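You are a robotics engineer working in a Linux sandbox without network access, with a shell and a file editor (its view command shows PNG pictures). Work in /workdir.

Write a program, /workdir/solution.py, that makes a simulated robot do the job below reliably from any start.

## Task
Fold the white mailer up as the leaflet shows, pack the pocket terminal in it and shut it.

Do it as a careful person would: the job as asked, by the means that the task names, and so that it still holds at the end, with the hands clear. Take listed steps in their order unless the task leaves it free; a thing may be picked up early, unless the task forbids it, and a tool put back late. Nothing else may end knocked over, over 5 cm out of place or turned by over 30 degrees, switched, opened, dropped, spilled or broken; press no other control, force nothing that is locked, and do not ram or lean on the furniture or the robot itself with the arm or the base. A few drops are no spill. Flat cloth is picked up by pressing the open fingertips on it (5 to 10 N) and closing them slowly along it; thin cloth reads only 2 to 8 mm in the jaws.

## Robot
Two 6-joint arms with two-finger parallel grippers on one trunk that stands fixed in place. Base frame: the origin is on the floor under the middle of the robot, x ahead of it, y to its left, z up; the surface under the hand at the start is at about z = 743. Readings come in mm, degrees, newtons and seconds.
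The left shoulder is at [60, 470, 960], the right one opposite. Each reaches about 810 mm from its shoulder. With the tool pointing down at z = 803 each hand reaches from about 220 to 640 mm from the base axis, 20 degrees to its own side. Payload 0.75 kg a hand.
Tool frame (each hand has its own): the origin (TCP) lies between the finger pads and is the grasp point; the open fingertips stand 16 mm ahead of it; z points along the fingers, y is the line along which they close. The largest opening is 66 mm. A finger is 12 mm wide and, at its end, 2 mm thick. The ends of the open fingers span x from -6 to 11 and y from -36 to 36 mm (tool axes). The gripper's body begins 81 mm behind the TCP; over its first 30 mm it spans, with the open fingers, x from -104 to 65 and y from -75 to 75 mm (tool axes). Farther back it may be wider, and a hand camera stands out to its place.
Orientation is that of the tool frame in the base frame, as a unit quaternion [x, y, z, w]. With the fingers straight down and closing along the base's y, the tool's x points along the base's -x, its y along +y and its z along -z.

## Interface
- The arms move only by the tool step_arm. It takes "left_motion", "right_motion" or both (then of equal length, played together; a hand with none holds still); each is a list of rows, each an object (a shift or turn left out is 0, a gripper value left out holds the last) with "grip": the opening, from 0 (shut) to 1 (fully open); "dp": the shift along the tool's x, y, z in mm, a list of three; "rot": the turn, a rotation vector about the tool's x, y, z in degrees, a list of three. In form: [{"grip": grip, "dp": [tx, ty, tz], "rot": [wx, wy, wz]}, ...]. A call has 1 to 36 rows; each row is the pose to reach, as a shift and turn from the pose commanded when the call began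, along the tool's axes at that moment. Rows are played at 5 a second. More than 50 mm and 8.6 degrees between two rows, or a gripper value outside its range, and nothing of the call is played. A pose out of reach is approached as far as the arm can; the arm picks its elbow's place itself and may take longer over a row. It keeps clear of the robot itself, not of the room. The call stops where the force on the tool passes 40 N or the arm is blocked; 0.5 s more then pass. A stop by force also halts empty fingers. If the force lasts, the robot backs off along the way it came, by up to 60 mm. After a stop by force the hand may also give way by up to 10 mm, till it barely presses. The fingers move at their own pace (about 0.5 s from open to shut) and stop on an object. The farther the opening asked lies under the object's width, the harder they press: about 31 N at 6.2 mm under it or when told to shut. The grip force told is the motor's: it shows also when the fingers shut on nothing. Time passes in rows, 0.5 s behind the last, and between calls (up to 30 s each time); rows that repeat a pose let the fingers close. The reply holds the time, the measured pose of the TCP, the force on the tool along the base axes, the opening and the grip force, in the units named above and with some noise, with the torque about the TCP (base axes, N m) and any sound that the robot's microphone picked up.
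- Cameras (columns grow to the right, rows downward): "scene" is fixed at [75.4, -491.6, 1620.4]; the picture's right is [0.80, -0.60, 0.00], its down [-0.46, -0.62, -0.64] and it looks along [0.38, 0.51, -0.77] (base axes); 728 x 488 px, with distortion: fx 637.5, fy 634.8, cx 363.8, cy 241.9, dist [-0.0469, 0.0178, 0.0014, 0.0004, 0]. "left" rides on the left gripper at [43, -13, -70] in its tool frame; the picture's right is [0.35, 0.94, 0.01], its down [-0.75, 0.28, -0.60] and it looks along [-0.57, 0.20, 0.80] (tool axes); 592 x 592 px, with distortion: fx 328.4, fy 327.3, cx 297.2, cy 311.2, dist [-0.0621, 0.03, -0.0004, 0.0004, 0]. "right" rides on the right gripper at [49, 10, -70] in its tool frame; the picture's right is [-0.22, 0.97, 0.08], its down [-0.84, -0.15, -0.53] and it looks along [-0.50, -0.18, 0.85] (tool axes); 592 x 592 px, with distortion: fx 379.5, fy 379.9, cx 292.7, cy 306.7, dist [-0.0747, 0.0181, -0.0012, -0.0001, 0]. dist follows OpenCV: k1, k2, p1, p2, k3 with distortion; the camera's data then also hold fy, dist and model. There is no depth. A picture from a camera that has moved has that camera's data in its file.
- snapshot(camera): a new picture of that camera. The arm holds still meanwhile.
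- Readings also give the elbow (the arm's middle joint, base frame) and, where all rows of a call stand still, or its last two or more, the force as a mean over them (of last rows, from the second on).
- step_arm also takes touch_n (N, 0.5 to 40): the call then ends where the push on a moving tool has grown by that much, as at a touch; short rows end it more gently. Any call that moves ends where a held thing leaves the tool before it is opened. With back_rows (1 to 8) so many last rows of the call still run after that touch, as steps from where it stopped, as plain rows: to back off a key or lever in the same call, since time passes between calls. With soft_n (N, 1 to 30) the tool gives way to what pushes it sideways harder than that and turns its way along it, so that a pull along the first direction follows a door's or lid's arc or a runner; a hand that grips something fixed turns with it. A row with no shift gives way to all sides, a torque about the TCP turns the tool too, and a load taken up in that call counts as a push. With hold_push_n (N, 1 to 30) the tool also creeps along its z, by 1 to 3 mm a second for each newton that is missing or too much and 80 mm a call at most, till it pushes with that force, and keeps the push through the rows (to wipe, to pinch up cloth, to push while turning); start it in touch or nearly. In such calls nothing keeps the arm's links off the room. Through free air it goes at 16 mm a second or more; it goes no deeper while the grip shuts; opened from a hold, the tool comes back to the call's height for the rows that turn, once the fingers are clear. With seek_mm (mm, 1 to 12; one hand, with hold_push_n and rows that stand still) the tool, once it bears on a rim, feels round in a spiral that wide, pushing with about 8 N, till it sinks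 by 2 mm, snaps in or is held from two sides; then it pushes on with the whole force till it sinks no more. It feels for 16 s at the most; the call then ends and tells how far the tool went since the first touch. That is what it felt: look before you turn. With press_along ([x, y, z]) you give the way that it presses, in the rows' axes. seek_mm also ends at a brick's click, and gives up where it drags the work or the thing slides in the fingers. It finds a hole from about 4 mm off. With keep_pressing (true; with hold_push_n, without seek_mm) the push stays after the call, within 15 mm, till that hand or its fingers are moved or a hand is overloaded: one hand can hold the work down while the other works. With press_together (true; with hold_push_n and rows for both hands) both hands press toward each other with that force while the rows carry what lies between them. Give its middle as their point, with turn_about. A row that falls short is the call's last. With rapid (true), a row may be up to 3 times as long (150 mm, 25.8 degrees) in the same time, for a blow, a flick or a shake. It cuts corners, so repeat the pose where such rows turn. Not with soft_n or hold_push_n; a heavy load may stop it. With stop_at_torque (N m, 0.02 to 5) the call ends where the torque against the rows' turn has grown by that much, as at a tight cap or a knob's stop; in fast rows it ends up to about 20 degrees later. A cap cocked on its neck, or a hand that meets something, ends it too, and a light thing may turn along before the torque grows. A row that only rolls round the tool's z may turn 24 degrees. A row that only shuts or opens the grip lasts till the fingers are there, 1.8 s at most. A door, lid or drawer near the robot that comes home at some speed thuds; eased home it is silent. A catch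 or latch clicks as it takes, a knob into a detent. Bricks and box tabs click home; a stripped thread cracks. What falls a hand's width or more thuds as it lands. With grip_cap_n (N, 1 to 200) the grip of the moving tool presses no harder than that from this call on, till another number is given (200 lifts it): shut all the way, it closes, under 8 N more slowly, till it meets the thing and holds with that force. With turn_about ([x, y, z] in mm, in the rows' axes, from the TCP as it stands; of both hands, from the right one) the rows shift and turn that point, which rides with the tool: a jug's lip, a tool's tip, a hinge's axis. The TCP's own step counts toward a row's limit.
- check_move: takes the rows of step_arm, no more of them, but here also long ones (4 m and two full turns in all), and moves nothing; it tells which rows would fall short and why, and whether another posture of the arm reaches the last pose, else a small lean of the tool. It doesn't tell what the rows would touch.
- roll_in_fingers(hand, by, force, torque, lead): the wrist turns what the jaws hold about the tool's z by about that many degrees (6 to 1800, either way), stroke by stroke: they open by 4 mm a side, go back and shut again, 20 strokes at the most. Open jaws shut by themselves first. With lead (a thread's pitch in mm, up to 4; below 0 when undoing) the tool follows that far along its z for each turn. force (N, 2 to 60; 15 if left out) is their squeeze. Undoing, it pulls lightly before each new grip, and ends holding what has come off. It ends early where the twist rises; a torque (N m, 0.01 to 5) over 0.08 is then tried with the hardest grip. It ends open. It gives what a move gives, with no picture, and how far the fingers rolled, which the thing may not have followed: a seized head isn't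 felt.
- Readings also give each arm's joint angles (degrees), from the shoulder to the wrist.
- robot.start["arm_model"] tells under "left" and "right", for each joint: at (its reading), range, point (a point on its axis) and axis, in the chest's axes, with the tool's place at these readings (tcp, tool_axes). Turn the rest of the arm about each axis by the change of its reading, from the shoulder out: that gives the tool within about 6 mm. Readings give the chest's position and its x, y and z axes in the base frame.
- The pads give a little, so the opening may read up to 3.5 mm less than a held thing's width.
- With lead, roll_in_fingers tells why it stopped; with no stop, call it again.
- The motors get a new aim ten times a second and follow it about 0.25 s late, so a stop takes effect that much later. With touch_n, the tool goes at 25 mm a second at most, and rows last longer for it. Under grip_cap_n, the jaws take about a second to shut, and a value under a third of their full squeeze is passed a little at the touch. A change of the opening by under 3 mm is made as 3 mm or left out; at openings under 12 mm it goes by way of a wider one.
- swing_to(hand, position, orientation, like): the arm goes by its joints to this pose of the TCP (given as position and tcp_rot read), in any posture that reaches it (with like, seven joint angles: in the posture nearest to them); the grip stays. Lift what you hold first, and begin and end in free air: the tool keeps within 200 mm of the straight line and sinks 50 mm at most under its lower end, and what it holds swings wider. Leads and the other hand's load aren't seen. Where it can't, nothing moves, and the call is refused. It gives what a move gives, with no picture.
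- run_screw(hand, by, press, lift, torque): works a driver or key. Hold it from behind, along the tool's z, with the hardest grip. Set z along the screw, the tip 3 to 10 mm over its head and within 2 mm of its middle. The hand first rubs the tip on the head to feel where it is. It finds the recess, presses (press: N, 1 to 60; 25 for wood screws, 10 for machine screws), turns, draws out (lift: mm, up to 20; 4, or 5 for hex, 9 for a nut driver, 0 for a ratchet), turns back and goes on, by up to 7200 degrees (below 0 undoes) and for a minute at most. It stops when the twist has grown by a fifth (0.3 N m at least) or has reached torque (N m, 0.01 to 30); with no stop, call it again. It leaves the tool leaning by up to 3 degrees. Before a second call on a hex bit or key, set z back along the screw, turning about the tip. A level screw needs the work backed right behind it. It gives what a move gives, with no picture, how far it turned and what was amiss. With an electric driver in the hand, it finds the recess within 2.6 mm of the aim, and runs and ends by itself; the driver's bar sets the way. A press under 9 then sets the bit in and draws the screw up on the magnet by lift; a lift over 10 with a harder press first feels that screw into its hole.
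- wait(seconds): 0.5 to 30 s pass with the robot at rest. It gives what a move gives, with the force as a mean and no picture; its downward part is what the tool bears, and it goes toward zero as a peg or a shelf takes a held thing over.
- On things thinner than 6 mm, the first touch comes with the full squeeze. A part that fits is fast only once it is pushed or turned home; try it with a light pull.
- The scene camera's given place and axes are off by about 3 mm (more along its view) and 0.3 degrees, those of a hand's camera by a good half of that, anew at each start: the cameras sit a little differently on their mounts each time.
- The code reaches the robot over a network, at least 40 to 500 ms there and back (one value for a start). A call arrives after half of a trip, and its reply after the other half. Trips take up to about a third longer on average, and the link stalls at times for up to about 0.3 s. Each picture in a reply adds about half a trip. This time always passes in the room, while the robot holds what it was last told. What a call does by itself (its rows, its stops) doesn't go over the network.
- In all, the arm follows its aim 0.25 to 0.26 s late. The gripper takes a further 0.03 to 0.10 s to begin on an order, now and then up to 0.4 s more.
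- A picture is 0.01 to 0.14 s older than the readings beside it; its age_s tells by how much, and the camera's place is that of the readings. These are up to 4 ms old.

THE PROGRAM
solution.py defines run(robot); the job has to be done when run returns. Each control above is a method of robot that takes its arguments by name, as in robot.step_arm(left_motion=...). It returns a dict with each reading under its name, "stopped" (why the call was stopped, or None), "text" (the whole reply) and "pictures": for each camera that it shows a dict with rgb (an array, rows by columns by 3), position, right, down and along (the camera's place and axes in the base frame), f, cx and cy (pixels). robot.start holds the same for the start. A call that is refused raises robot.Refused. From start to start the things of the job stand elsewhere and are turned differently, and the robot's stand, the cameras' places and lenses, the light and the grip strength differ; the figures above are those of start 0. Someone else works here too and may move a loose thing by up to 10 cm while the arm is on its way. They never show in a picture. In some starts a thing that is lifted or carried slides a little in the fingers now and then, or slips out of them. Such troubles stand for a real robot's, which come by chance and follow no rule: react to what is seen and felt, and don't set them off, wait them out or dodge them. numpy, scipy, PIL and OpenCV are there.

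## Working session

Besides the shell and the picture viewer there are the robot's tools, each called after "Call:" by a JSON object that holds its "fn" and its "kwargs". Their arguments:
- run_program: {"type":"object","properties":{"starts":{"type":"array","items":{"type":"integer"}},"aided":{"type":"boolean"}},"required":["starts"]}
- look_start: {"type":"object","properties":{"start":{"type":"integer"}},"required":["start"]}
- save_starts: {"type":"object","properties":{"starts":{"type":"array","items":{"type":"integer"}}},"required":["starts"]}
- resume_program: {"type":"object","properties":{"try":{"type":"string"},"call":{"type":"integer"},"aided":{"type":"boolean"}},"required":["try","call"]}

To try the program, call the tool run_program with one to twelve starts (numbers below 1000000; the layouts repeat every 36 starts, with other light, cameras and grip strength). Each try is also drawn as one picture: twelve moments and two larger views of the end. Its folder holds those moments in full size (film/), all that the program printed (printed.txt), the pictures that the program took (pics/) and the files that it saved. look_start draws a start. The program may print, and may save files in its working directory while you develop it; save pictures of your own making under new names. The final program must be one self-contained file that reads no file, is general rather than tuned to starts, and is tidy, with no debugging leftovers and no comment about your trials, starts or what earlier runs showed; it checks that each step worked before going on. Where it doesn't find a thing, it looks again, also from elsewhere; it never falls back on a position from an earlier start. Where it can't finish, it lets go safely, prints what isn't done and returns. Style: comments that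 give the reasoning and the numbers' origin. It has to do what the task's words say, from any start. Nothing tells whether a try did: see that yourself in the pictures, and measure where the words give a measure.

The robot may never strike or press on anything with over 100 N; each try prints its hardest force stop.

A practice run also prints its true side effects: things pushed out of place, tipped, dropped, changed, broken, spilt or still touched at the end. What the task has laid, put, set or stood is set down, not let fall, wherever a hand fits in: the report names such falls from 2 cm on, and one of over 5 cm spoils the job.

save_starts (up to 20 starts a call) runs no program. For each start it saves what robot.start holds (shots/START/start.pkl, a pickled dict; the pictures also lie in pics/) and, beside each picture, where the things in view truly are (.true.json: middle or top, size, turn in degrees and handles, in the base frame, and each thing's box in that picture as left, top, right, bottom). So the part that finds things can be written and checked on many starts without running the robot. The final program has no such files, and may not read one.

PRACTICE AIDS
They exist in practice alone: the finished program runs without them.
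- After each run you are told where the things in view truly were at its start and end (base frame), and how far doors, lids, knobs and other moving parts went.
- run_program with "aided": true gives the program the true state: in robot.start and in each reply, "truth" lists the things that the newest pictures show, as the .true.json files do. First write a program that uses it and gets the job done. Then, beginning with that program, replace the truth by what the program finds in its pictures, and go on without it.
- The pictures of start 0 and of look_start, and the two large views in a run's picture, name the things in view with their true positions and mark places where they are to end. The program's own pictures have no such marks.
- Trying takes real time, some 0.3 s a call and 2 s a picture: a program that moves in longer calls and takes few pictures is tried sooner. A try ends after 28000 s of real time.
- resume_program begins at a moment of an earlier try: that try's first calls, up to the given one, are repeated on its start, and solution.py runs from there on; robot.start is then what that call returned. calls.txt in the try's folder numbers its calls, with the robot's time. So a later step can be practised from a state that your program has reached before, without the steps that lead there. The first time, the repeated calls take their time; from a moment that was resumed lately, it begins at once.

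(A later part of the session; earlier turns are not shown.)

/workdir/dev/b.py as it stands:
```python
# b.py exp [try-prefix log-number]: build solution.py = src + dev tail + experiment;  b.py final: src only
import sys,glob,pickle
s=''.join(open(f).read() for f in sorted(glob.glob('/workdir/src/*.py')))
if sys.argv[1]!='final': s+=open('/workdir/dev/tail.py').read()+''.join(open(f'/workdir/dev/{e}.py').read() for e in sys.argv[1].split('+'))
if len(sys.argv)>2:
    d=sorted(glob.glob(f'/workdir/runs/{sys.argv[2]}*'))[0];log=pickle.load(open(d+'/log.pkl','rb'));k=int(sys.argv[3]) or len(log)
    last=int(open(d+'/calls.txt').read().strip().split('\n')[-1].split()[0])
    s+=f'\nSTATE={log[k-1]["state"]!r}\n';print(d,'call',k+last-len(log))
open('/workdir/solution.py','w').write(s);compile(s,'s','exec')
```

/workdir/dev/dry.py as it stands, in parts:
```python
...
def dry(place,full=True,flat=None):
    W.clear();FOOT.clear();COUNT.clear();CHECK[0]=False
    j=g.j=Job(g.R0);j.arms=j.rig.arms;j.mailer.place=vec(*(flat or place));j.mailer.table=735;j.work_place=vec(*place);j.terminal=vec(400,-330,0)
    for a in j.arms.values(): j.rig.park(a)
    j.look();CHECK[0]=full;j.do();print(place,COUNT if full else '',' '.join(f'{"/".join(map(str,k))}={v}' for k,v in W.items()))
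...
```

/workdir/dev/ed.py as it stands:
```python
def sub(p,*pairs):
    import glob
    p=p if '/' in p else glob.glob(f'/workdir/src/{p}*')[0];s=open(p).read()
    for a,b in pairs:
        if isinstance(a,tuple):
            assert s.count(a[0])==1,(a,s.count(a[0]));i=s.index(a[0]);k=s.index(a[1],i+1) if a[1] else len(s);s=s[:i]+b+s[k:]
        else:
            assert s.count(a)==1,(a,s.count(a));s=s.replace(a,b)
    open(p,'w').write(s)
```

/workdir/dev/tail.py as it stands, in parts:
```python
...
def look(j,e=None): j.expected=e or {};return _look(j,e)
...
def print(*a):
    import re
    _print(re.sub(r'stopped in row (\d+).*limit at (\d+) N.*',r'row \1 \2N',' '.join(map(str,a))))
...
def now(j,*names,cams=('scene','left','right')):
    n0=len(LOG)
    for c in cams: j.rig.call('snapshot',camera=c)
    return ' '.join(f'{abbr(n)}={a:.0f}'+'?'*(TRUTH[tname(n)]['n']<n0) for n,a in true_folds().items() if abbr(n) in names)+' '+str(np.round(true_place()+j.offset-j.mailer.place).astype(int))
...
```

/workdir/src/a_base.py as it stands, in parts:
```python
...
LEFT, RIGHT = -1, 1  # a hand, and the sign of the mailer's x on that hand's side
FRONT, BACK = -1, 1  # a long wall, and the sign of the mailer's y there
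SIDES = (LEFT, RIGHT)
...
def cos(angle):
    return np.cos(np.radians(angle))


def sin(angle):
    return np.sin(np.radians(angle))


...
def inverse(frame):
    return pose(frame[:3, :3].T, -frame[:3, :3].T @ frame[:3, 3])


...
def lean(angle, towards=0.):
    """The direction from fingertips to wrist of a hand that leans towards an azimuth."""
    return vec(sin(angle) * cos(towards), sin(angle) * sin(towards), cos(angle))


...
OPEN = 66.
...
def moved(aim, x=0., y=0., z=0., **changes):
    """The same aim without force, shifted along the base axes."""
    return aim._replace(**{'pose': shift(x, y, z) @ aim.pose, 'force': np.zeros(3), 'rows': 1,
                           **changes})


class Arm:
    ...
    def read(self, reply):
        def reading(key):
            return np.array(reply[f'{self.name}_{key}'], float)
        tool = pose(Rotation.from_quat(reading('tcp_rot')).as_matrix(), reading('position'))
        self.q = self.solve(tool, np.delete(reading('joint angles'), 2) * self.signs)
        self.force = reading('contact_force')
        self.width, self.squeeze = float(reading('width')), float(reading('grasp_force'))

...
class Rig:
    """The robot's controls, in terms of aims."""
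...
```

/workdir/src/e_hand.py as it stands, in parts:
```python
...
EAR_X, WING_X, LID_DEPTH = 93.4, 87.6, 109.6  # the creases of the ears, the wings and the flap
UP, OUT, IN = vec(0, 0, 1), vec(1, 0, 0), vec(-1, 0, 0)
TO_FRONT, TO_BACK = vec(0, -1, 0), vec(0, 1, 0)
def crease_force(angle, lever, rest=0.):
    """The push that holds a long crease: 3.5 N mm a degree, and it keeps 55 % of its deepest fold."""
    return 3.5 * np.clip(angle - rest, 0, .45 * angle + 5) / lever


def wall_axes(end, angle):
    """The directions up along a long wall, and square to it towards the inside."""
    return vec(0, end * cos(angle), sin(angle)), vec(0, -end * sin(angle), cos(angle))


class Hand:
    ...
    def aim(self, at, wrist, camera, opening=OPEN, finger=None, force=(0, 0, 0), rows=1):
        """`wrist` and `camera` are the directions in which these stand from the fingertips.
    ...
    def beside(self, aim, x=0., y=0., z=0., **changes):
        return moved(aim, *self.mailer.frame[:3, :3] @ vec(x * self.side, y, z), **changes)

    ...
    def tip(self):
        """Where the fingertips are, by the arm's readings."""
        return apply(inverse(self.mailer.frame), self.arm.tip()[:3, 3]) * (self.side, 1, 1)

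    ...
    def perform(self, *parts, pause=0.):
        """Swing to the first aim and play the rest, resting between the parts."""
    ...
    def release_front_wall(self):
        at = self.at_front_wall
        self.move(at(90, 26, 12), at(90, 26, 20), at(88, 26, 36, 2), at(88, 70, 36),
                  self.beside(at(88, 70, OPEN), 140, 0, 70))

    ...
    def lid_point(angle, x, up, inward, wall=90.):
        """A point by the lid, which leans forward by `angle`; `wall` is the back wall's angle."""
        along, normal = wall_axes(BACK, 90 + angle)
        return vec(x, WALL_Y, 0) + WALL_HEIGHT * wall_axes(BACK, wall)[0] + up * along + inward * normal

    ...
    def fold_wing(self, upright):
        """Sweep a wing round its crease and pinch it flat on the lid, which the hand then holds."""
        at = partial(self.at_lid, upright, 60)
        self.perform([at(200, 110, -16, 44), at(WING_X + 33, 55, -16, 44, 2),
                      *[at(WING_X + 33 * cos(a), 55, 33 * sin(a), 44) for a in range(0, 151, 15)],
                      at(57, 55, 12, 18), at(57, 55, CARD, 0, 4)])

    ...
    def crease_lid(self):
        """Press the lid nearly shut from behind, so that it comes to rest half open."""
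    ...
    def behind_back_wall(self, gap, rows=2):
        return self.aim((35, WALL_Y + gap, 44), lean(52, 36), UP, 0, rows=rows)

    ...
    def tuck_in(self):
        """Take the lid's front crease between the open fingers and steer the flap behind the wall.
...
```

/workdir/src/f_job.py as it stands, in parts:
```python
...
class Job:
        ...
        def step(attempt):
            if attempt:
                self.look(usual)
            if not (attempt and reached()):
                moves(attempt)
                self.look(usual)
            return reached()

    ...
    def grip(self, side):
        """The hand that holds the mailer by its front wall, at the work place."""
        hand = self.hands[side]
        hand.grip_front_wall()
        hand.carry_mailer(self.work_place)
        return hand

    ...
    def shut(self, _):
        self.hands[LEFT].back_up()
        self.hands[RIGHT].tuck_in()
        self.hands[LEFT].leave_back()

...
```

View /workdir/pics/m.png

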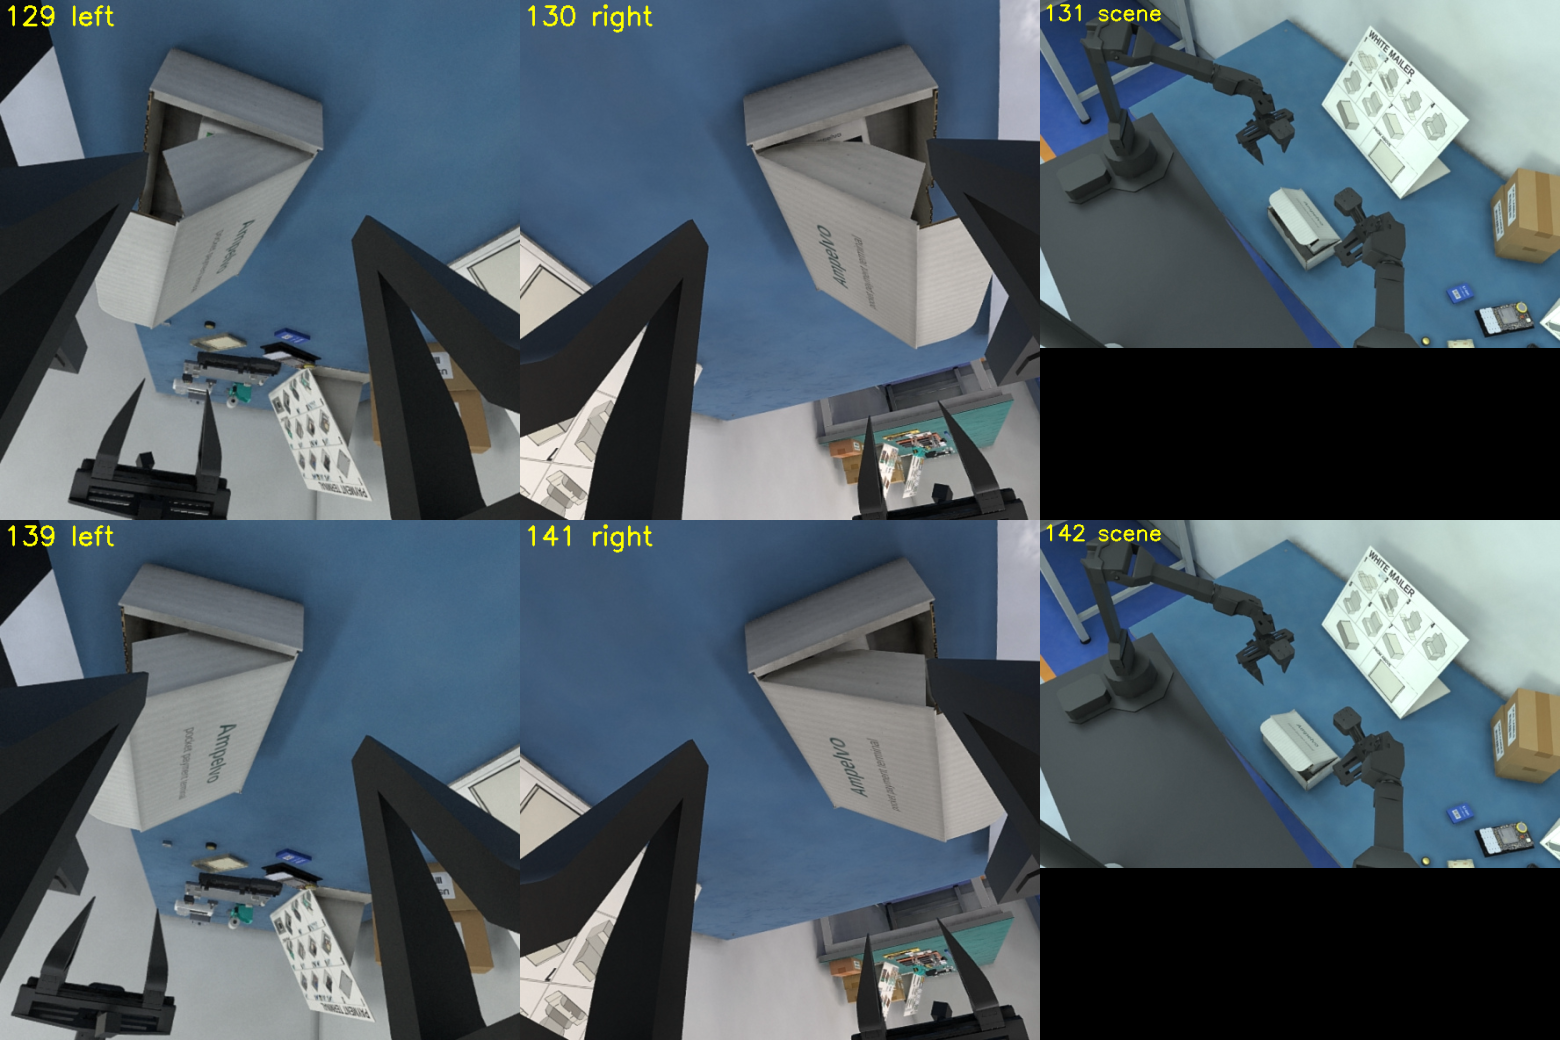

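```bash
cd /workdir/dev; cat >> tail.py <<'E'
def stepwise(j,*names,within,cams=('scene','left','right')):
    "play every aim in a call of its own and print true angles"
    m=Rig.move
    def move(self,arm,aims):
        if not set(within)&{f.name for f in traceback.extract_stack()}: return m(self,arm,aims)
        for a in aims:
            m(self,arm,[a._replace(rows=max(1,a.rows))]);B=inverse(j.mailer.frame)
            print(len(LOG),arm.name[0],np.round((B@a.pose)[:3,3]).astype(int),np.round((B@arm.tip())[:3,3]-(B@a.pose)[:3,3]).astype(int),'F',np.round(B[:3,:3]@arm.force).astype(int),'w%.0f'%arm.width,now(j,*names,cams=cams))
    Rig.move=move
E
cat > x.py <<'E'
def main(j):
    j.look({'lid':42})
    stepwise(j,'L','TF',within=('tuck_in','back_up','leave_back'),cams=('scene','right'))
    j.shut(0)
E
python b.py x 059 131
```

```text
/workdir/runs/059_start1 call 410
```

Call:
{"fn": "resume_program", "kwargs": {"try": "059_start1", "call": 410, "aided": true}}

```text
start 1: the program ran to its end; ended at 997 s after 77 calls; force stops 0; side effects: none; picture: runs/060_start1/film.png
truly, at the start (base frame, mm): white mailer middle [397.0, 310.0, 739.0], turned -84.0 degrees; pocket terminal middle [419.0, -98.0, 752.0], turned -144.0 degrees; white mailer inside top [401.0, 310.0, 740.0], turned -84.0 degrees; white mailer right front ear middle [329.0, 184.0, 739.0], turned to -0.0 degrees (shut 90.0, open 0.0); white mailer right inner wall middle [415.0, 132.0, 739.0], turned to 0.0 degrees (shut 90.0, open 0.0); white mailer right wall top middle [412.0, 160.0, 739.0], turned to 0.0 degrees (shut 90.0, open 0.0); white mailer right outer wall middle [409.0, 188.0, 739.0], turned to 0.0 degrees (shut 90.0, open 0.0); white mailer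 front wall middle [315.0, 301.0, 739.0], turned to 0.0 degrees (shut 90.0, open 0.0); white mailer right back ear middle [489.0, 201.0, 739.0], turned to 0.0 degrees (shut 90.0, open 0.0); white mailer left front ear middle [304.0, 418.0, 739.0], turned to -0.0 degrees (shut 90.0, open 0.0); white mailer left outer wall middle [384.0, 431.0, 739.0], turned to 0.0 degrees (shut 90.0, open 0.0); white mailer left wall top middle [381.0, 459.0, 739.0], turned to 0.0 degrees (shut 90.0, open 0.0); white mailer left inner wall middle [378.0, 487.0, 739.0], turned to 0.0 degrees (shut 90.0, open 0.0); white mailer back wall middle [478.0, 318.0, 739.0], turned to -0.0 degrees (shut 90.0, open 0.0); white mailer left back ear middle [464.0, 435.0, 739.0], turned to 0.0 degrees (shut 90.0, open 0.0); white mailer right lid wing middle [572.0, 221.0, 739.0], turned to 0.0 degrees (shut 90.0, open 0.0)
truly, at the end (base frame, mm): white mailer middle [339.0, 60.0, 739.0], turned -85.0 degrees; pocket terminal middle [352.0, 57.0, 754.0], turned -175.0 degrees; white mailer right lid wing middle [344.0, -23.0, 807.0], turned to 103.0 degrees (shut 90.0, open 0.0); white mailer right wall top middle [348.0, -33.0, 791.0], turned to 87.9 degrees (shut 90.0, open 0.0); white mailer right outer wall middle [348.0, -35.0, 765.0], turned to 89.5 degrees (shut 90.0, open 0.0); white mailer right inner wall middle [348.0, -30.0, 766.0], turned to 92.1 degrees (shut 90.0, open 0.0); white mailer left lid wing middle [328.0, 146.0, 807.0], turned to 92.5 degrees (shut 90.0, open 0.0); white mailer left wall top middle [331.0, 154.0, 791.0], turned to 87.8 degrees (shut 90.0, open 0.0); white mailer tuck flap middle [281.0, 55.0, 849.0], turned to 41.5 degrees (shut 90.0, open 0.0); white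 mailer left outer wall middle [331.0, 156.0, 765.0], turned to 89.5 degrees (shut 90.0, open 0.0); white mailer left inner wall middle [331.0, 151.0, 766.0], turned to 92.3 degrees (shut 90.0, open 0.0); white mailer lid middle [349.0, 61.0, 822.0], turned to 54.7 degrees (shut 90.0, open 0.0); white mailer front wall middle [284.0, 55.0, 765.0], turned to 90.7 degrees (shut 90.0, open 0.0); white mailer back wall middle [394.0, 65.0, 765.0], turned to 91.3 degrees (shut 90.0, open 0.0); round speaker middle [424.0, -347.0, 742.0], turned -118.0 degrees; stripe reader middle [342.0, -385.0, 743.0], turned -74.0 degrees
truly, parts that move: white mailer right front ear turns from 90 (shut) to 0 (open) degrees: -0 at the start, -0 to 97.6 on the way, 89.5 at the end; white mailer right inner wall turns from 90 (shut) to 0 (open) degrees: 0 at the start, 0 to 106.7 on the way, 92.1 at the end; white mailer right wall top turns from 90 (shut) to 0 (open) degrees: 0 at the start, 0 to 101.6 on the way, 87.9 at the end; white mailer right outer wall turns from 90 (shut) to 0 (open) degrees: 0 at the start, 0 to 90.5 on the way, 89.5 at the end; white mailer front wall turns from 90 (shut) to 0 (open) degrees: 0 at the start, 0 to 91.5 on the way, 90.7 at the end; white mailer right back ear turns from 90 (shut) to 0 (open) degrees: 0 at the start, 0 to 96.6 on the way, 89.5 at the end; white mailer left front ear turns from 90 (shut) to 0 (open) degrees: -0 at the start, -0 to 93.2 on the way, 89.5 at the end; white mailer left outer wall turns from 90 (shut) to 0 (open) degrees: 0 at the start, 0 to 90.5 on the way, 89.5 at the end
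3 T [351  59 -91] q82 [-3.2  0.9  0.1] FW=91 BW=88 L=44 TF=49 LOW=90 LWT=90 LIW=90 LLW=93 LFE=90 LBE=90 ROW=90 RWT=90 RIW=90 RLW=101 RFE=90 RBE=90  
5 l [-205   80  144] [-1  1 -1] F [ 0 -2  0] w0 L=40 TF=51 [ 3 -1  0]
8 l [-95  80  54] [ 0 -3  0] F [-1 -4  1] w0 L=40 TF=51 [ 3 -1  0]
11 l [-35  75  44] [ 1 -3 -1] F [-1 -3  0] w0 L=40 TF=51 [ 3 -1  0]
14 l [-35  60  44] [-2  2 -4] F [ 2  5 -3] w0 L=40 TF=51 [ 2 -1  0]
18 r [175 -29 180] [ 1 -1  0] F [-2  2 -1] w50 L=40 TF=51 [ 2 -1  0]
21 r [  5 -29 161] [ 2 -5  0] F [ 3 -1  0] w50 L=40 TF=51 [ 2 -1  0]
24 r [  5 -29 121] [-2 -4  1] F [-1  0  1] w50 L=46 TF=55 [ 2 -1  0]
27 r [  5 -26  95] [ 0 -3  0] F [-1 -2  2] w47 L=58 TF=80 [ 2 -1  0]
30 r [  5 -21  83] [ 1 -3 -2] F [ 3 -5  2] w53 L=64 TF=93 [ 2 -1  0]
33 r [  5 -20  76] [ 0 -1  1] F [ 3 -5  4] w57 L=65 TF=99 [ 2 -1  0]
36 r [  5 -20  69] [0 0 3] F [ 1 -5 10] w61 L=70 TF=94 [ 2 -1  0]
39 r [  5 -22  63] [ 1  0 -2] F [-2 -1  3] w66 L=82 TF=67 [ 2 -1  0]
42 r [  5 -33  61] [ 4  3 -5] F [-4  2  1] w66 L=87 TF=53 [ 2 -1  0]
45 r [  5 -37  55] [4 7 0] F [1 1 9] w66 L=87 TF=46 [ 2 -1  0]
48 r [  5 -37  57] [ 4  3 -1] F [-2  2 -1] w66 L=87 TF=46 [ 2 -1  0]
51 r [  5 -37  80] [ 1 -1 -3] F [ 0  0 -2] w66 L=70 TF=46 [ 2 -1  0]
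54 r [  5 -67  80] [ 0  1 -2] F [-2  2  0] w66 L=74 TF=46 [ 2 -1  0]
57 r [  5 -67  56] [-1 -1  1] F [0 1 4] w66 L=87 TF=46 [ 2 -1  0]
60 r [  5 -67  55] [-1 -1  0] F [-1  1 13] w66 L=88 TF=38 [ 2 -1  0]
63 r [  5 -67  56] [-1 -1  0] F [-1  2  3] w66 L=88 TF=38 [ 2 -1  0]
66 r [  5 -67  72] [ 0 -2 -1] F [ 0  0 -1] w66 L=78 TF=41 [ 2 -1  0]
69 r [175 -27 170] [ 1  1 -1] F [-2  1  0] w66 L=55 TF=42 [ 2 -1  0]
72 l [-35  75  44] [-1  1 -1] F [-2 -4  2] w0 L=55 TF=42 [ 2 -1  0]
75 l [-205   80  144] [-3 -1 -4] F [ 1  4 -1] w66 L=55 TF=42 [-9  4  6]
cpu 3
```

```bash
cd /workdir/dev; cat tk.py; cat dry.py; python tk.py 059 80 131 81 111 131
```

```text
# tk.py run [from to] [draw log numbers...]: replay the looks of a run through the tracker
exec(open('s.py').read())
def looks(r):
    L=[x for x in load(r) if 'look' in x[4] and 'overviews' not in x[4]];G=[];cur=[]
    for x in L:
        cur.append(x)
        if 'view' not in x[4]: G.append(cur);cur=[]
    return G
def draw(m,views):
    ims=[]
    for v in views:
        im=np.uint8(np.clip(v.rgb*200,0,255))[...,::-1].copy();fr=m.panel_frames();e=folded(fr,EDGE,EDGE_PANEL)
        s=unhidden(fr,e,apply(inverse(m.frame),v.camera()[:3,3]))
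        for p in v.pixels(apply(m.frame,e[s])): cv2.circle(im,tuple(np.int32(p*8)),10,(0,0,255),-1,cv2.LINE_AA,3)
        ims.append(im)
    return ims
def fine_place(T):
    p=true_place(T);Y=[p[2]]
    for n,d in(('left outer wall',-90),('back wall',0)):
        if n in T: a=T[n]['axis'];Y.append(wrap(atan2(a[1],a[0])+d))
    return vec(*p[:2],np.mean(Y))
if __name__=='__main__':
    a=sys.argv;ims=[];fold=None
    for G in looks(a[1]):
        n=G[-1][0];j=G[-1][3];m=j.mailer
        if len(a)>3 and not int(a[2])<=n<=int(a[3]): continue
        T={};[T.update(x[2]) for x in G];tf=true_folds(T);views=[x[1]() for x in G]
        if fold: m.fold=fold
        exp=getattr(j,'expected',None)
        if exp is None: exp={k:v+7 for k,v in tf.items() if abs(v-m.fold[k])>25};exp.update({k:55 for k in(('wall',1),('wall',-1)) if m.fold[k]<25 and n>90})
        t0=time.time();ok=track(m,views,exp);fold=m.fold
        print(n,ok,'q%.2f'%getattr(m,'quality',0),'%.1fs'%(time.time()-t0),m.place-fine_place(T)-j.offset if T else m.place,' '.join(f'{abbr(k)}={v:.0f}'+(f'({tf[k]:.0f})' if k in tf and abs(tf[k]-v)>3 else '' if k in tf else '?') for k,v in m.fold.items() if abs(v)>3 or abs(tf.get(k,0))>3))
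        if str(n) in a[4:]: ims+=draw(m,views)
    if ims: show(ims,3,560)
# dry run of all folding steps at a work place: reach, clearance to table/platform/other hand/panels, footprint
import sys;sys.path.insert(0,'/workdir/dev')
import g,s as N,numpy as np,traceback
from s import *
W={};FOOT=[];CHECK=[True]
def where():
    w=[f.name for f in traceback.extract_stack() if f.filename=='<string>' and f.name not in('move','swing','turn_joints','park','perform','do','fold','attempt','step','<lambda>')];return w[-1] if w else ''
def note(k,d,lim):
    if d<lim: k=(where(),*k);W[k]=min(W.get(k,99),round(d))
def check(P,act):
    j=g.j;Wd={s:g.world(s,a._replace(opening=round(a.opening/6)*6))[0] for s,a in P.items()}
    for k,v in Wd[act].items():
        FOOT.append((where(),apply(inverse(j.mailer.frame),v)))
        if k[0] not in 'tf' or k=='fore': note((act,k,'table'),v[:,2].min()-j.mailer.table,10);note((act,k,'plat'),g.hd(v,g.bx((-200,175),(-605,605),(813,833))),14)
    for k,v in Wd[-1].items():
        for n,w in Wd[1].items(): note((k,n),g.hd(v,w),20)
mv=Rig.move;tj=Rig.turn_joints;COUNT={};MARG={}
def move(self,arm,aims):
    act=-1 if arm.name=='left' else 1
    for r,q in arm.route(arm.aim,arm.planned,aims):
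        m=np.minimum(q-arm.LOWEST,arm.HIGHEST-q)
        if (CHECK[0] or len(CHECK)>1) and m.min()<10: note((act,'joint',int(m.argmin())+1),m.min(),10)
        if abs(q[4])<10: note((act,'sing'),abs(q[4]),10)
        if CHECK[0]: check({act:r,-act:self.arms[-act].aim},act)
    mv(self,arm,aims)
def turn(self,arm,q):
    act=-1 if arm.name=='left' else 1
    if CHECK[0]:
        for r in np.linspace(arm.planned,q,8): check({act:arm.aim._replace(pose=arm.tool(r)@TIP),-act:self.arms[-act].aim},act)
    tj(self,arm,q)
def call(self,c,**a):
    COUNT[c]=COUNT.get(c,0)+1
    for arm in self.arms.values(): arm.q=arm.planned;arm.width=arm.aim.opening or 58
    return dict(stopped=None,text='')
def look(self,e=None):
    self.mailer.fold.update(e or {});[h.view(apply(self.mailer.frame,(0,15,0))) for h in self.hands.values()]
def attempt(self,goal,step,attempts=1):
    if goal.split()[0] in('finding','putting','bringing','measuring'): return
    try: step(0)
    except Setback as e: W['FAIL',[f.name for f in traceback.extract_tb(e.__traceback__) if f.name not in('perform','swing','move')][-1],TAG[0]]=str(e).split()[-3][0];[self.rig.park(a) for a in self.rig.arms.values()]
TAG=[''];fo=Job.fold
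def fold(self,goal,moves,angles,clicks=0):
    TAG[0]=abbr(list(angles)[0]);fo(self,goal,moves,angles);self.mailer.fold.update({k:v[0] for k,v in angles.items()});self.mailer.place=self.work_place.copy()
Job.fold=fold
Rig.move=move;Rig.turn_joints=turn;Rig.call=call;Rig.picture=lambda*a:None;Job.look=look;Job.attempt=attempt;Job.find_terminal=lambda*a:None
def dry(place,full=True,flat=None):
    W.clear();FOOT.clear();COUNT.clear();CHECK[0]=False
    j=g.j=Job(g.R0);j.arms=j.rig.arms;j.mailer.place=vec(*(flat or place));j.mailer.table=735;j.work_place=vec(*place);j.terminal=vec(400,-330,0)
    for a in j.arms.values(): j.rig.park(a)
    j.look();CHECK[0]=full;j.do();print(place,COUNT if full else '',' '.join(f'{"/".join(map(str,k))}={v}' for k,v in W.items()))
if __name__=='__main__':
    dry((355,25,-90))
    for n in dict(FOOT):
        P=np.vstack([p for k,p in FOOT if k==n]);low=P[P[:,2]<38]
        print(n,'leaflet %.0f'%(P[:,1]-.73*P[:,2]).max(),'' if not len(low) else 'low |x|<%.0f y %.0f..%.0f'%(abs(low[:,0]).max(),low[:,1].min(),low[:,1].max()),end='; ')
81 True q0.00 2.1s [-1.4  0.7  0.6] FW=91? BW=86? L=-28(-31) LOW=90 LWT=90 LIW=90 LFE=90 LBE=90 ROW=90 RWT=90 RIW=90 RFE=90 RBE=90
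97 True q0.00 1.4s [-1.2  1.1  0.1] FW=91? BW=88 L=-28 LOW=90 LWT=90 LIW=90 LFE=90 LBE=90 ROW=90 RWT=90 RIW=90 RFE=90 RBE=90
111 True q0.00 2.1s [-1.2  0.7 -0. ] FW=91 BW=90 L=-5 TF=52 LOW=90 LWT=90 LIW=90 LFE=90 LBE=90 ROW=90 RWT=90 RIW=90 RFE=90 RBE=90
125 True q0.00 3.0s [-0.8  0.9  0.3] FW=89? BW=90? L=-5 TF=50 LOW=90 LWT=90 LIW=90 LLW=95 LFE=90 LBE=90 ROW=90 RWT=90 RIW=90 RLW=103 RFE=90 RBE=90
131 True q0.00 2.2s [-1.2  0.5  0.1] FW=89 BW=90 L=42 TF=49 LOW=90 LWT=90 LIW=90 LLW=92 LFE=90 LBE=90? ROW=90 RWT=90 RIW=90 RLW=103 RFE=90? RBE=90?
```

View /workdir/pics/m.png

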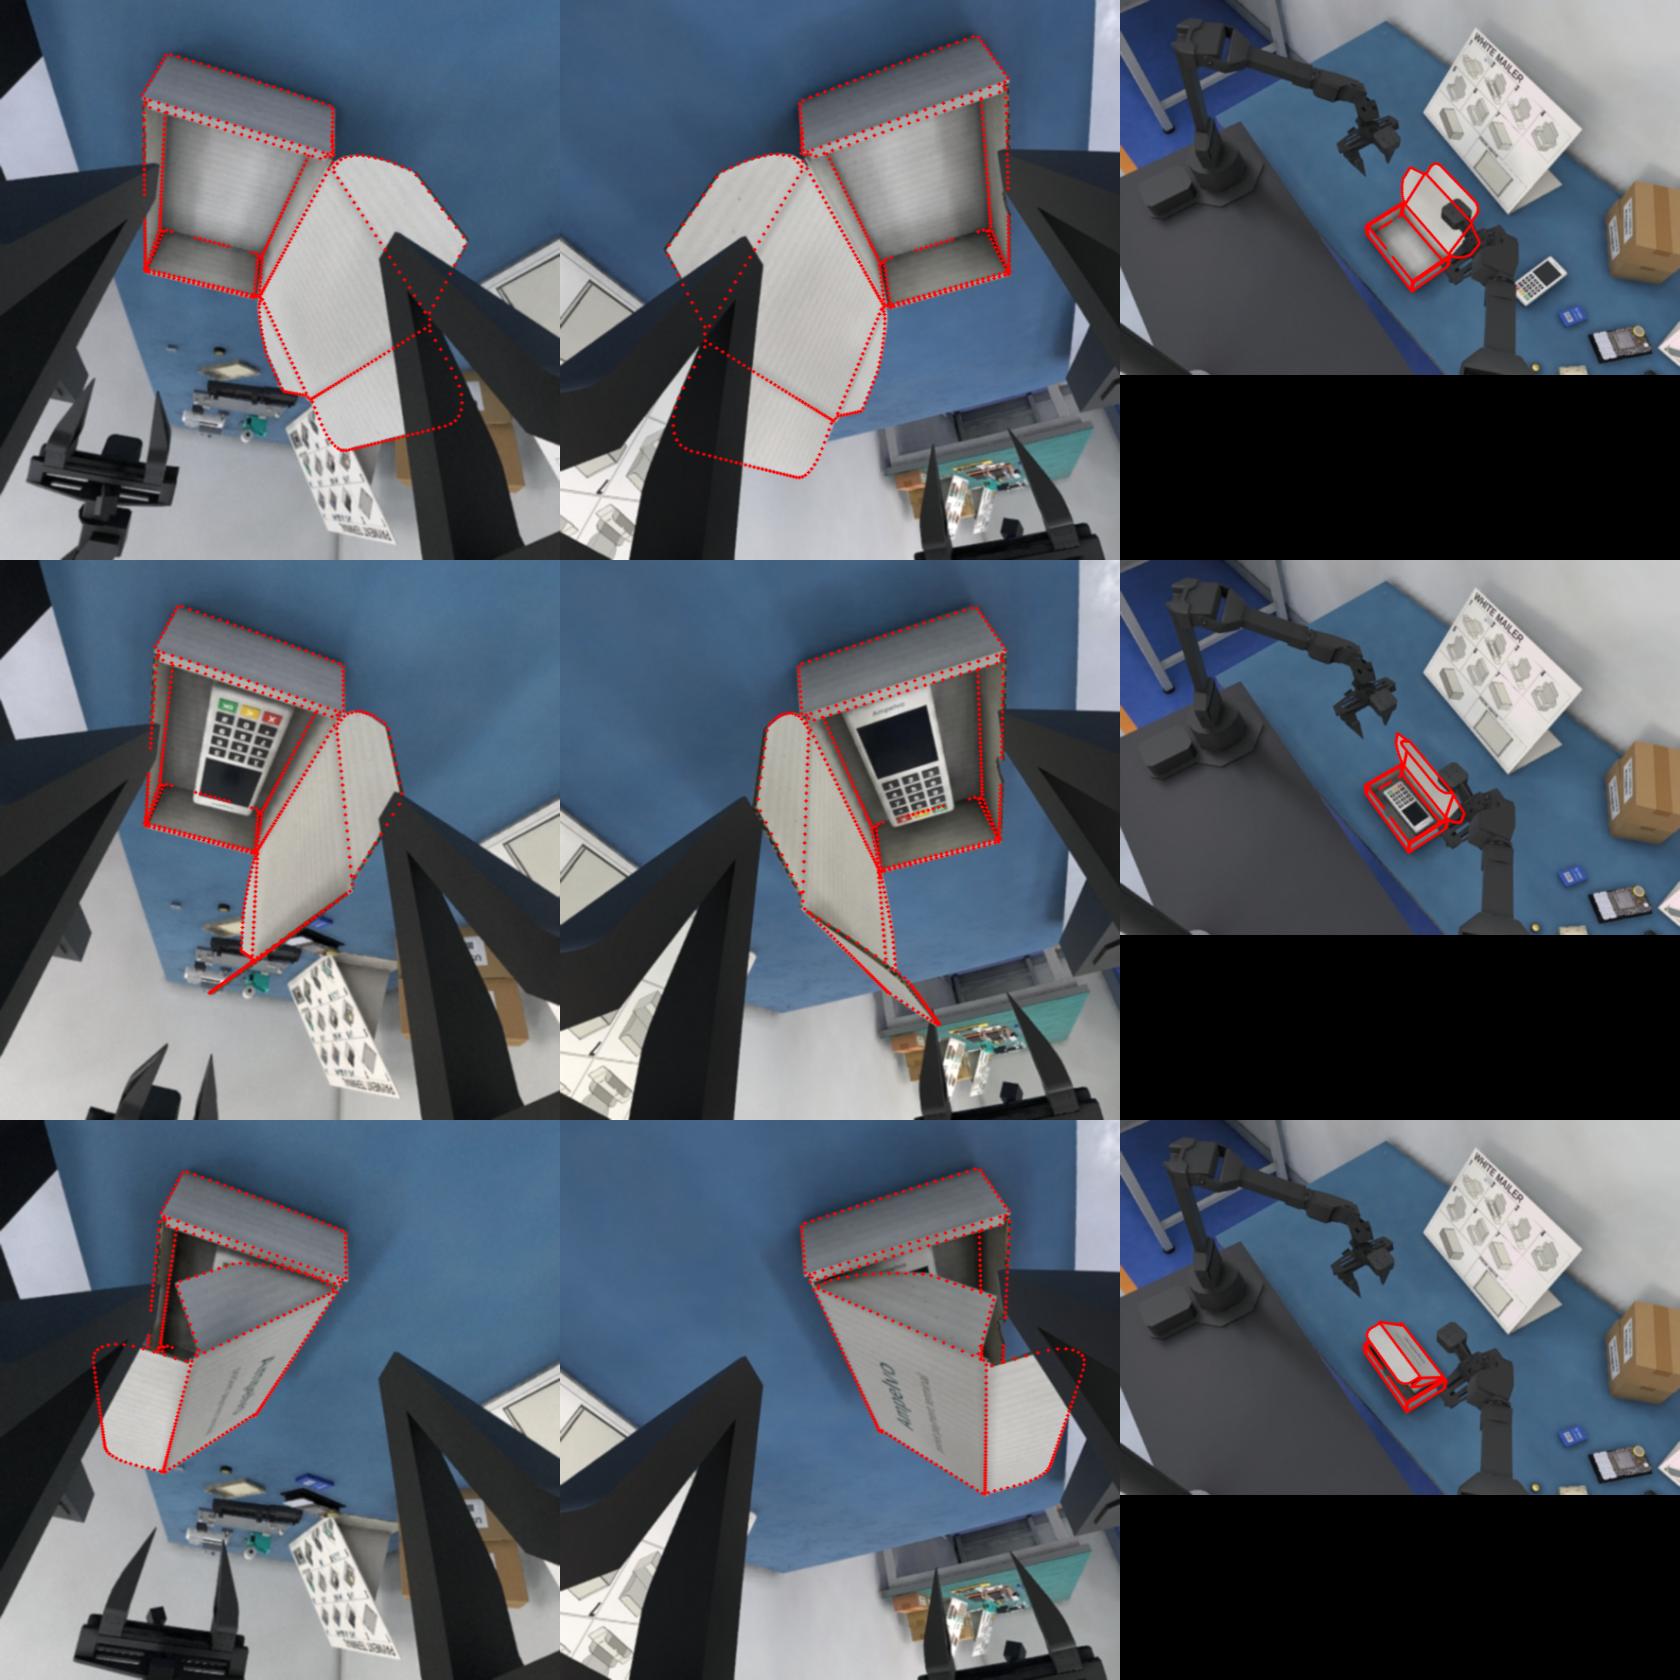

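```bash
cd /workdir/dev; cat > e1.py <<'E'
from ed import sub
sub('b',("        self.locked |= {('ear', side, end) for end in (FRONT, BACK)}\n","        self.locked |= {('ear', side, FRONT), ('ear', side, BACK), ('wall', FRONT)}\n"))
sub('e',
("self.beside(at(10, 1), 130, 0, 60, opening=OPEN)","self.beside(at(10, 1), 130, 0, 60)"),
("self.beside(at(25), 160, 0, 60, opening=OPEN)","self.beside(at(25), 160, 0, 60)"),
("""        self.move(self.behind_back_wall(19),
                  self.beside(self.behind_back_wall(24), 170, 0, 100, opening=OPEN))""","""        self.move(self.behind_back_wall(19), self.beside(self.behind_back_wall(24), 170, 0, 100))"""),
("at, angle = self.at_front_wall, min(self.mailer.fold['wall', FRONT], 90)\n        wide = 30 + (90 - angle) / 2","at, angle = self.at_front_wall, self.mailer.fold['wall', FRONT]\n        wide = 30 + abs(90 - angle) / 2"),
(("    def tuck_in(self):","    # ---- the terminal"),'''    def tuck_in(self):
        """Bend the flap in with the front finger, lower it behind the wall, and press the lid home.

        At 118 degrees the flap's edge passes 15 mm behind the wall. Once it is in, the front finger
        goes down outside of the wall, so that the rear one bears on the lid.
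        """
        rest = self.mailer.fold['lid'], self.mailer.fold['flap']

        def on_flap(lid, flap):
            inward = wall_axes(BACK, 90 + lid + flap)[1]
            point = self.lid_point(lid, 0, LID_DEPTH + 29 * cos(flap), 29 * sin(flap)) - inward
            return self.aim(point, lean(15) + .2 * TO_FRONT, IN, 52, TO_FRONT,
                            crease_force(flap, 29, rest[1]) * inward, 3)

        def at(y, z, rows, down=0.):
            return self.aim((0, y, z), lean(15), IN, OPEN, TO_FRONT, -down * UP, rows)

        # The lid goes down first: till its crease pushes back, the fingertip would slip on the flap.
        above = moved(on_flap(*rest), z=30)
        path = ((56, 65), (57, 85), (55, 105), (55, 118), (62, 118), (68, 116), (72, 111))
        self.perform([self.beside(above, 170, 0, 20), above, on_flap(*rest),
                      *[on_flap(*angles) for angles in path],
                      at(-55, 63, 3, 3), at(-66, 61, 2, 3), at(-70, 55, 4, 6), at(-70, 57, 3),
                      at(-70, 80, 4), at(-100, 80, 2), at(-100, 56, 4), at(-100, 55, 3, 10),
                      at(-100, 56, 3), at(-100, 72, 4), self.beside(at(-60, 170, 1), 170)])

'''))
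sub('f',("""                moves(attempt)
""","""                self.fetch_mailer()
                moves(attempt)
"""),
("""    def raise_wall(self, end, _):""",'''    def fetch_mailer(self):
        """Bring the mailer back if it has strayed, provided that its front wall can be gripped."""
        stray, fold = self.mailer.place - self.work_place, self.mailer.fold
        free = fold['wall', FRONT] > 35 and max(fold['wing', side] for side in SIDES) < 30
        if free and np.any(abs(stray) > (18, 18, 5)):
            self.grip(LEFT if stray[1] > 0 else RIGHT).release_front_wall()
            self.look()

    def raise_wall(self, end, _):'''))
E
python e1.py; python -c "
exec(open('dry.py').read().split('if __name__')[0])
dry((362,55,-88))
for p in ((345,40,-93),(345,72,-83),(387,55,-88),(400,72,-93),(400,38,-83)): dry(p,False)
"; python b.py x 059 131
```

```text
(362, 55, -88) {'swing_to': 83, 'step_arm': 113, 'wait': 6} where/-1/cam/table=10 where/cam/d405=20
(345, 40, -93)  FAIL/raise_wall/FW=r
(345, 72, -83)  FAIL/crease_front_wall/FW=l FAIL/fold_front_ear/LFE=l
(387, 55, -88)  
(400, 72, -93)  FAIL/crease_back_wall/BW=l FAIL/roll_side/ROW=r FAIL/crease_lid/L=l
(400, 38, -83)  
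/workdir/runs/059_start1 call 410
```

Call:
{"fn": "resume_program", "kwargs": {"try": "059_start1", "call": 410, "aided": true}}

```text
start 1: the program ran to its end; ended at 1006 s after 86 calls; force stops 0; side effects: none; picture: runs/061_start1/film.png
truly, at the start (base frame, mm): white mailer middle [397.0, 310.0, 739.0], turned -84.0 degrees; pocket terminal middle [419.0, -98.0, 752.0], turned -144.0 degrees; white mailer inside top [401.0, 310.0, 740.0], turned -84.0 degrees; white mailer right front ear middle [329.0, 184.0, 739.0], turned to -0.0 degrees (shut 90.0, open 0.0); white mailer right inner wall middle [415.0, 132.0, 739.0], turned to 0.0 degrees (shut 90.0, open 0.0); white mailer right wall top middle [412.0, 160.0, 739.0], turned to 0.0 degrees (shut 90.0, open 0.0); white mailer right outer wall middle [409.0, 188.0, 739.0], turned to 0.0 degrees (shut 90.0, open 0.0); white mailer front wall middle [315.0, 301.0, 739.0], turned to 0.0 degrees (shut 90.0, open 0.0); white mailer right back ear middle [489.0, 201.0, 739.0], turned to 0.0 degrees (shut 90.0, open 0.0); white mailer left front ear middle [304.0, 418.0, 739.0], turned to -0.0 degrees (shut 90.0, open 0.0); white mailer left outer wall middle [384.0, 431.0, 739.0], turned to 0.0 degrees (shut 90.0, open 0.0); white mailer left wall top middle [381.0, 459.0, 739.0], turned to 0.0 degrees (shut 90.0, open 0.0); white mailer left inner wall middle [378.0, 487.0, 739.0], turned to 0.0 degrees (shut 90.0, open 0.0); white mailer back wall middle [478.0, 318.0, 739.0], turned to -0.0 degrees (shut 90.0, open 0.0); white mailer left back ear middle [464.0, 435.0, 739.0], turned to 0.0 degrees (shut 90.0, open 0.0); white mailer right lid wing middle [572.0, 221.0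, 739.0], turned to 0.0 degrees (shut 90.0, open 0.0)
truly, at the end (base frame, mm): white mailer middle [352.0, 57.0, 739.0], turned -90.0 degrees; pocket terminal middle [360.0, 54.0, 753.0], turned -178.0 degrees; white mailer right wall top middle [351.0, -37.0, 791.0], turned to 87.9 degrees (shut 90.0, open 0.0); white mailer right front ear middle [319.0, -37.0, 764.0], turned to 89.5 degrees (shut 90.0, open 0.0); white mailer left wall top middle [353.0, 150.0, 791.0], turned to 87.7 degrees (shut 90.0, open 0.0); white mailer right outer wall middle [351.0, -39.0, 765.0], turned to 89.5 degrees (shut 90.0, open 0.0); white mailer right lid wing middle [350.0, -26.0, 770.0], turned to 103.1 degrees (shut 90.0, open 0.0); white mailer right inner wall middle [351.0, -35.0, 766.0], turned to 92.1 degrees (shut 90.0, open 0.0); white mailer left outer wall middle [353.0, 153.0, 765.0], turned to 89.5 degrees (shut 90.0, open 0.0); white mailer left inner wall middle [353.0, 148.0, 766.0], turned to 92.3 degrees (shut 90.0, open 0.0); white mailer left lid wing middle [351.0, 143.0, 770.0], turned to 92.5 degrees (shut 90.0, open 0.0); white mailer lid middle [352.0, 57.0, 789.0], turned to 90.7 degrees (shut 90.0, open 0.0); white mailer front wall middle [296.0, 57.0, 765.0], turned to 89.0 degrees (shut 90.0, open 0.0); white mailer tuck flap middle [298.0, 57.0, 764.0], turned to 88.8 degrees (shut 90.0, open 0.0); white mailer back wall middle [407.0, 56.0, 765.0], turned to 91.5 degrees (shut 90.0, open 0.0); round speaker middle [424.0, -347.0, 742.0], turned -118.0 degrees
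truly, parts that move: white mailer right front ear turns from 90 (shut) to 0 (open) degrees: -0 at the start, -0 to 89.5 on the way, 89.5 at the end; white mailer right inner wall turns from 90 (shut) to 0 (open) degrees: 0 at the start, 0 to 92.2 on the way, 92.1 at the end; white mailer right wall top turns from 90 (shut) to 0 (open) degrees: 0 at the start, 0 to 88 on the way, 87.9 at the end; white mailer right outer wall turns from 90 (shut) to 0 (open) degrees: 0 at the start, 0 to 89.5 on the way, 89.5 at the end; white mailer front wall turns from 90 (shut) to 0 (open) degrees: 0 at the start, 0 to 89.5 on the way, 89 at the end; white mailer right back ear turns from 90 (shut) to 0 (open) degrees: 0 at the start, 0 to 0 on the way, 0 at the end; white mailer left front ear turns from 90 (shut) to 0 (open) degrees: -0 at the start, -0 to 89.5 on the way, 89.5 at the end; white mailer left outer wall turns from 90 (shut) to 0 (open) degrees: 0 at the start, 0 to 89.5 on the way, 89.5 at the end
3 T [352  59 -91] q81 [-2.8  0.9  0.1] FW=93 BW=88 L=44 TF=48 LOW=90 LWT=90 LIW=90 LLW=94 LFE=90 LBE=90 ROW=90 RWT=90 RIW=90 RLW=102 RFE=90 RBE=90  
5 l [-205   80  144] [-1  0  0] F [ 0 -3  0] w0 L=40 TF=51 [ 3 -1  0]
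8 l [-95  80  54] [ 0 -2 -1] F [-1 -4  2] w0 L=40 TF=51 [ 3 -1  0]
11 l [-35  75  44] [ 1 -2 -1] F [-2 -3  1] w0 L=40 TF=51 [ 3 -1  0]
14 l [-35  60  44] [-1  1 -4] F [ 2  5 -3] w0 L=40 TF=51 [ 2 -1  0]
18 r [170 -24 187] [ 0 -1 -1] F [-2  1 -1] w52 L=40 TF=51 [ 2 -1  0]
21 r [  0 -24 167] [ 2 -5  0] F [ 4 -1  0] w52 L=40 TF=51 [ 2 -1  0]
24 r [  0 -24 137] [-2 -4  0] F [ 0 -1  2] w52 L=42 TF=52 [ 2 -1  0]
27 r [  0 -35 105] [ 1 -2 -2] F [ 0 -1  1] w52 L=57 TF=61 [ 2 -1  0]
30 r [  0 -29  96] [ 3  2 -2] F [ 4 -3  1] w52 L=57 TF=89 [ 2 -1  0]
33 r [  0 -19  94] [ 3  5 -2] F [ 3 -5  2] w52 L=56 TF=114 [ 2 -1  0]
36 r [  0 -13  92] [2 2 0] F [ 4 -6  3] w53 L=57 TF=115 [4 0 0]
39 r [  0 -16  81] [2 4 3] F [ 1 -5  2] w53 L=63 TF=115 [5 1 0]
42 r [  0 -19  70] [2 5 2] F [ 1 -5  1] w53 L=69 TF=115 [5 1 0]
45 r [  0 -22  63] [2 7 3] F [-1 -3  1] w53 L=72 TF=115 [5 1 0]
48 r [  0 -22  63] [ 3  4 -1] F [ 2 -2  2] w66 L=78 TF=99 [5 1 0]
51 r [  0 -33  61] [ 3  5 -4] F [-4  4  0] w66 L=85 TF=94 [4 1 0]
54 r [  0 -37  55] [ 4  5 -3] F [1 2 5] w66 L=91 TF=89 [4 1 0]
57 r [  0 -37  57] [ 3 -2 -4] F [-2  1 -1] w66 L=91 TF=89 [4 1 0]
60 r [  0 -37  80] [ 1 -2 -3] F [ 0  1 -2] w66 L=91 TF=89 [4 1 0]
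63 r [  0 -67  80] [ 0 -3 -3] F [-3  2 -1] w66 L=91 TF=89 [4 1 0]
66 r [  0 -67  56] [-1 -1  0] F [-1  0  1] w66 L=91 TF=89 [4 1 0]
69 r [  0 -67  55] [ 1 -3 -5] F [ 1  0 12] w66 L=91 TF=89 [4 1 0]
72 r [  0 -67  56] [ 1 -4 -5] F [-1  1  2] w66 L=91 TF=89 [4 1 0]
75 r [  0 -67  72] [ 0 -3 -3] F [ 0  1 -2] w66 L=91 TF=89 [4 1 0]
78 r [170 -27 170] [-1  0  0] F [-3  2 -1] w66 L=91 TF=89 [4 1 0]
81 l [-35  75  44] [-2  0  0] F [-2 -4  1] w0 L=91 TF=89 [4 1 1]
84 l [-205   80  144] [-2  2 -3] F [ 0  4 -1] w0 L=91 TF=89 [4 1 1]
cpu 3
```

```bash
cd /workdir/dev; cat > e1.py <<'E'
from ed import sub
sub('e',
(("    def fold_wing(self, upright):","    def crease_lid(self):"),'''    def fold_wing(self, upright):
        """Sweep a wing round its crease and squeeze it to 160 degrees, which also holds the lid."""
        at = partial(self.at_lid, upright, 60)
        sweep = [at(WING_X + 33 * cos(a), 55, 33 * sin(a), 44 if a < 100 else 33 * sin(a) + 5)
                 for a in range(0, 151, 15)]
        self.perform([at(200, 110, -16, 44), at(WING_X + 33, 55, -16, 44, 2), *sweep,
                      at(57, 55, 11, 12.5, 3)])

    def release_wing(self, upright):
        at = partial(self.at_lid, upright, 60)
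        self.move(at(57, 55, 30, 34, 2), at(60, 55, 42, 48, 2), at(65, 55, 56, OPEN, 2),
                  at(120, 75, 56, OPEN, 3), at(220, 140, 56, OPEN))

'''),
("if step[2] > 4 or step.max() > 9:","if step[2] > 2.5 or step.max() > 7:"))
sub('f',("(18, 18, 5)","(14, 14, 4.5)"),("{('wing', side): (97, 80) for side in SIDES}","{('wing', side): (90, 76) for side in SIDES}"))
E
python e1.py; python -c "
exec(open('dry.py').read().split('if __name__')[0])
for p in product((348,401),(41,69),(-92.5,-83.5)): dry(p,False)
"; echo 'def main(j): steps(j)' > x.py; python b.py x
```

```text
(348, 41, -92.5)  
(348, 41, -83.5)  FAIL/crease_front_wall/FW=l
(348, 69, -92.5)  
(348, 69, -83.5)  FAIL/crease_front_wall/FW=l
(401, 41, -92.5)  FAIL/crease_back_wall/BW=l FAIL/crease_lid/L=l FAIL/back_up/L=l
(401, 41, -83.5)  
(401, 69, -92.5)  FAIL/crease_back_wall/BW=l FAIL/roll_side/ROW=r FAIL/crease_lid/L=l
(401, 69, -83.5)  FAIL/roll_side/ROW=r FAIL/fold_flap/TF=r
```

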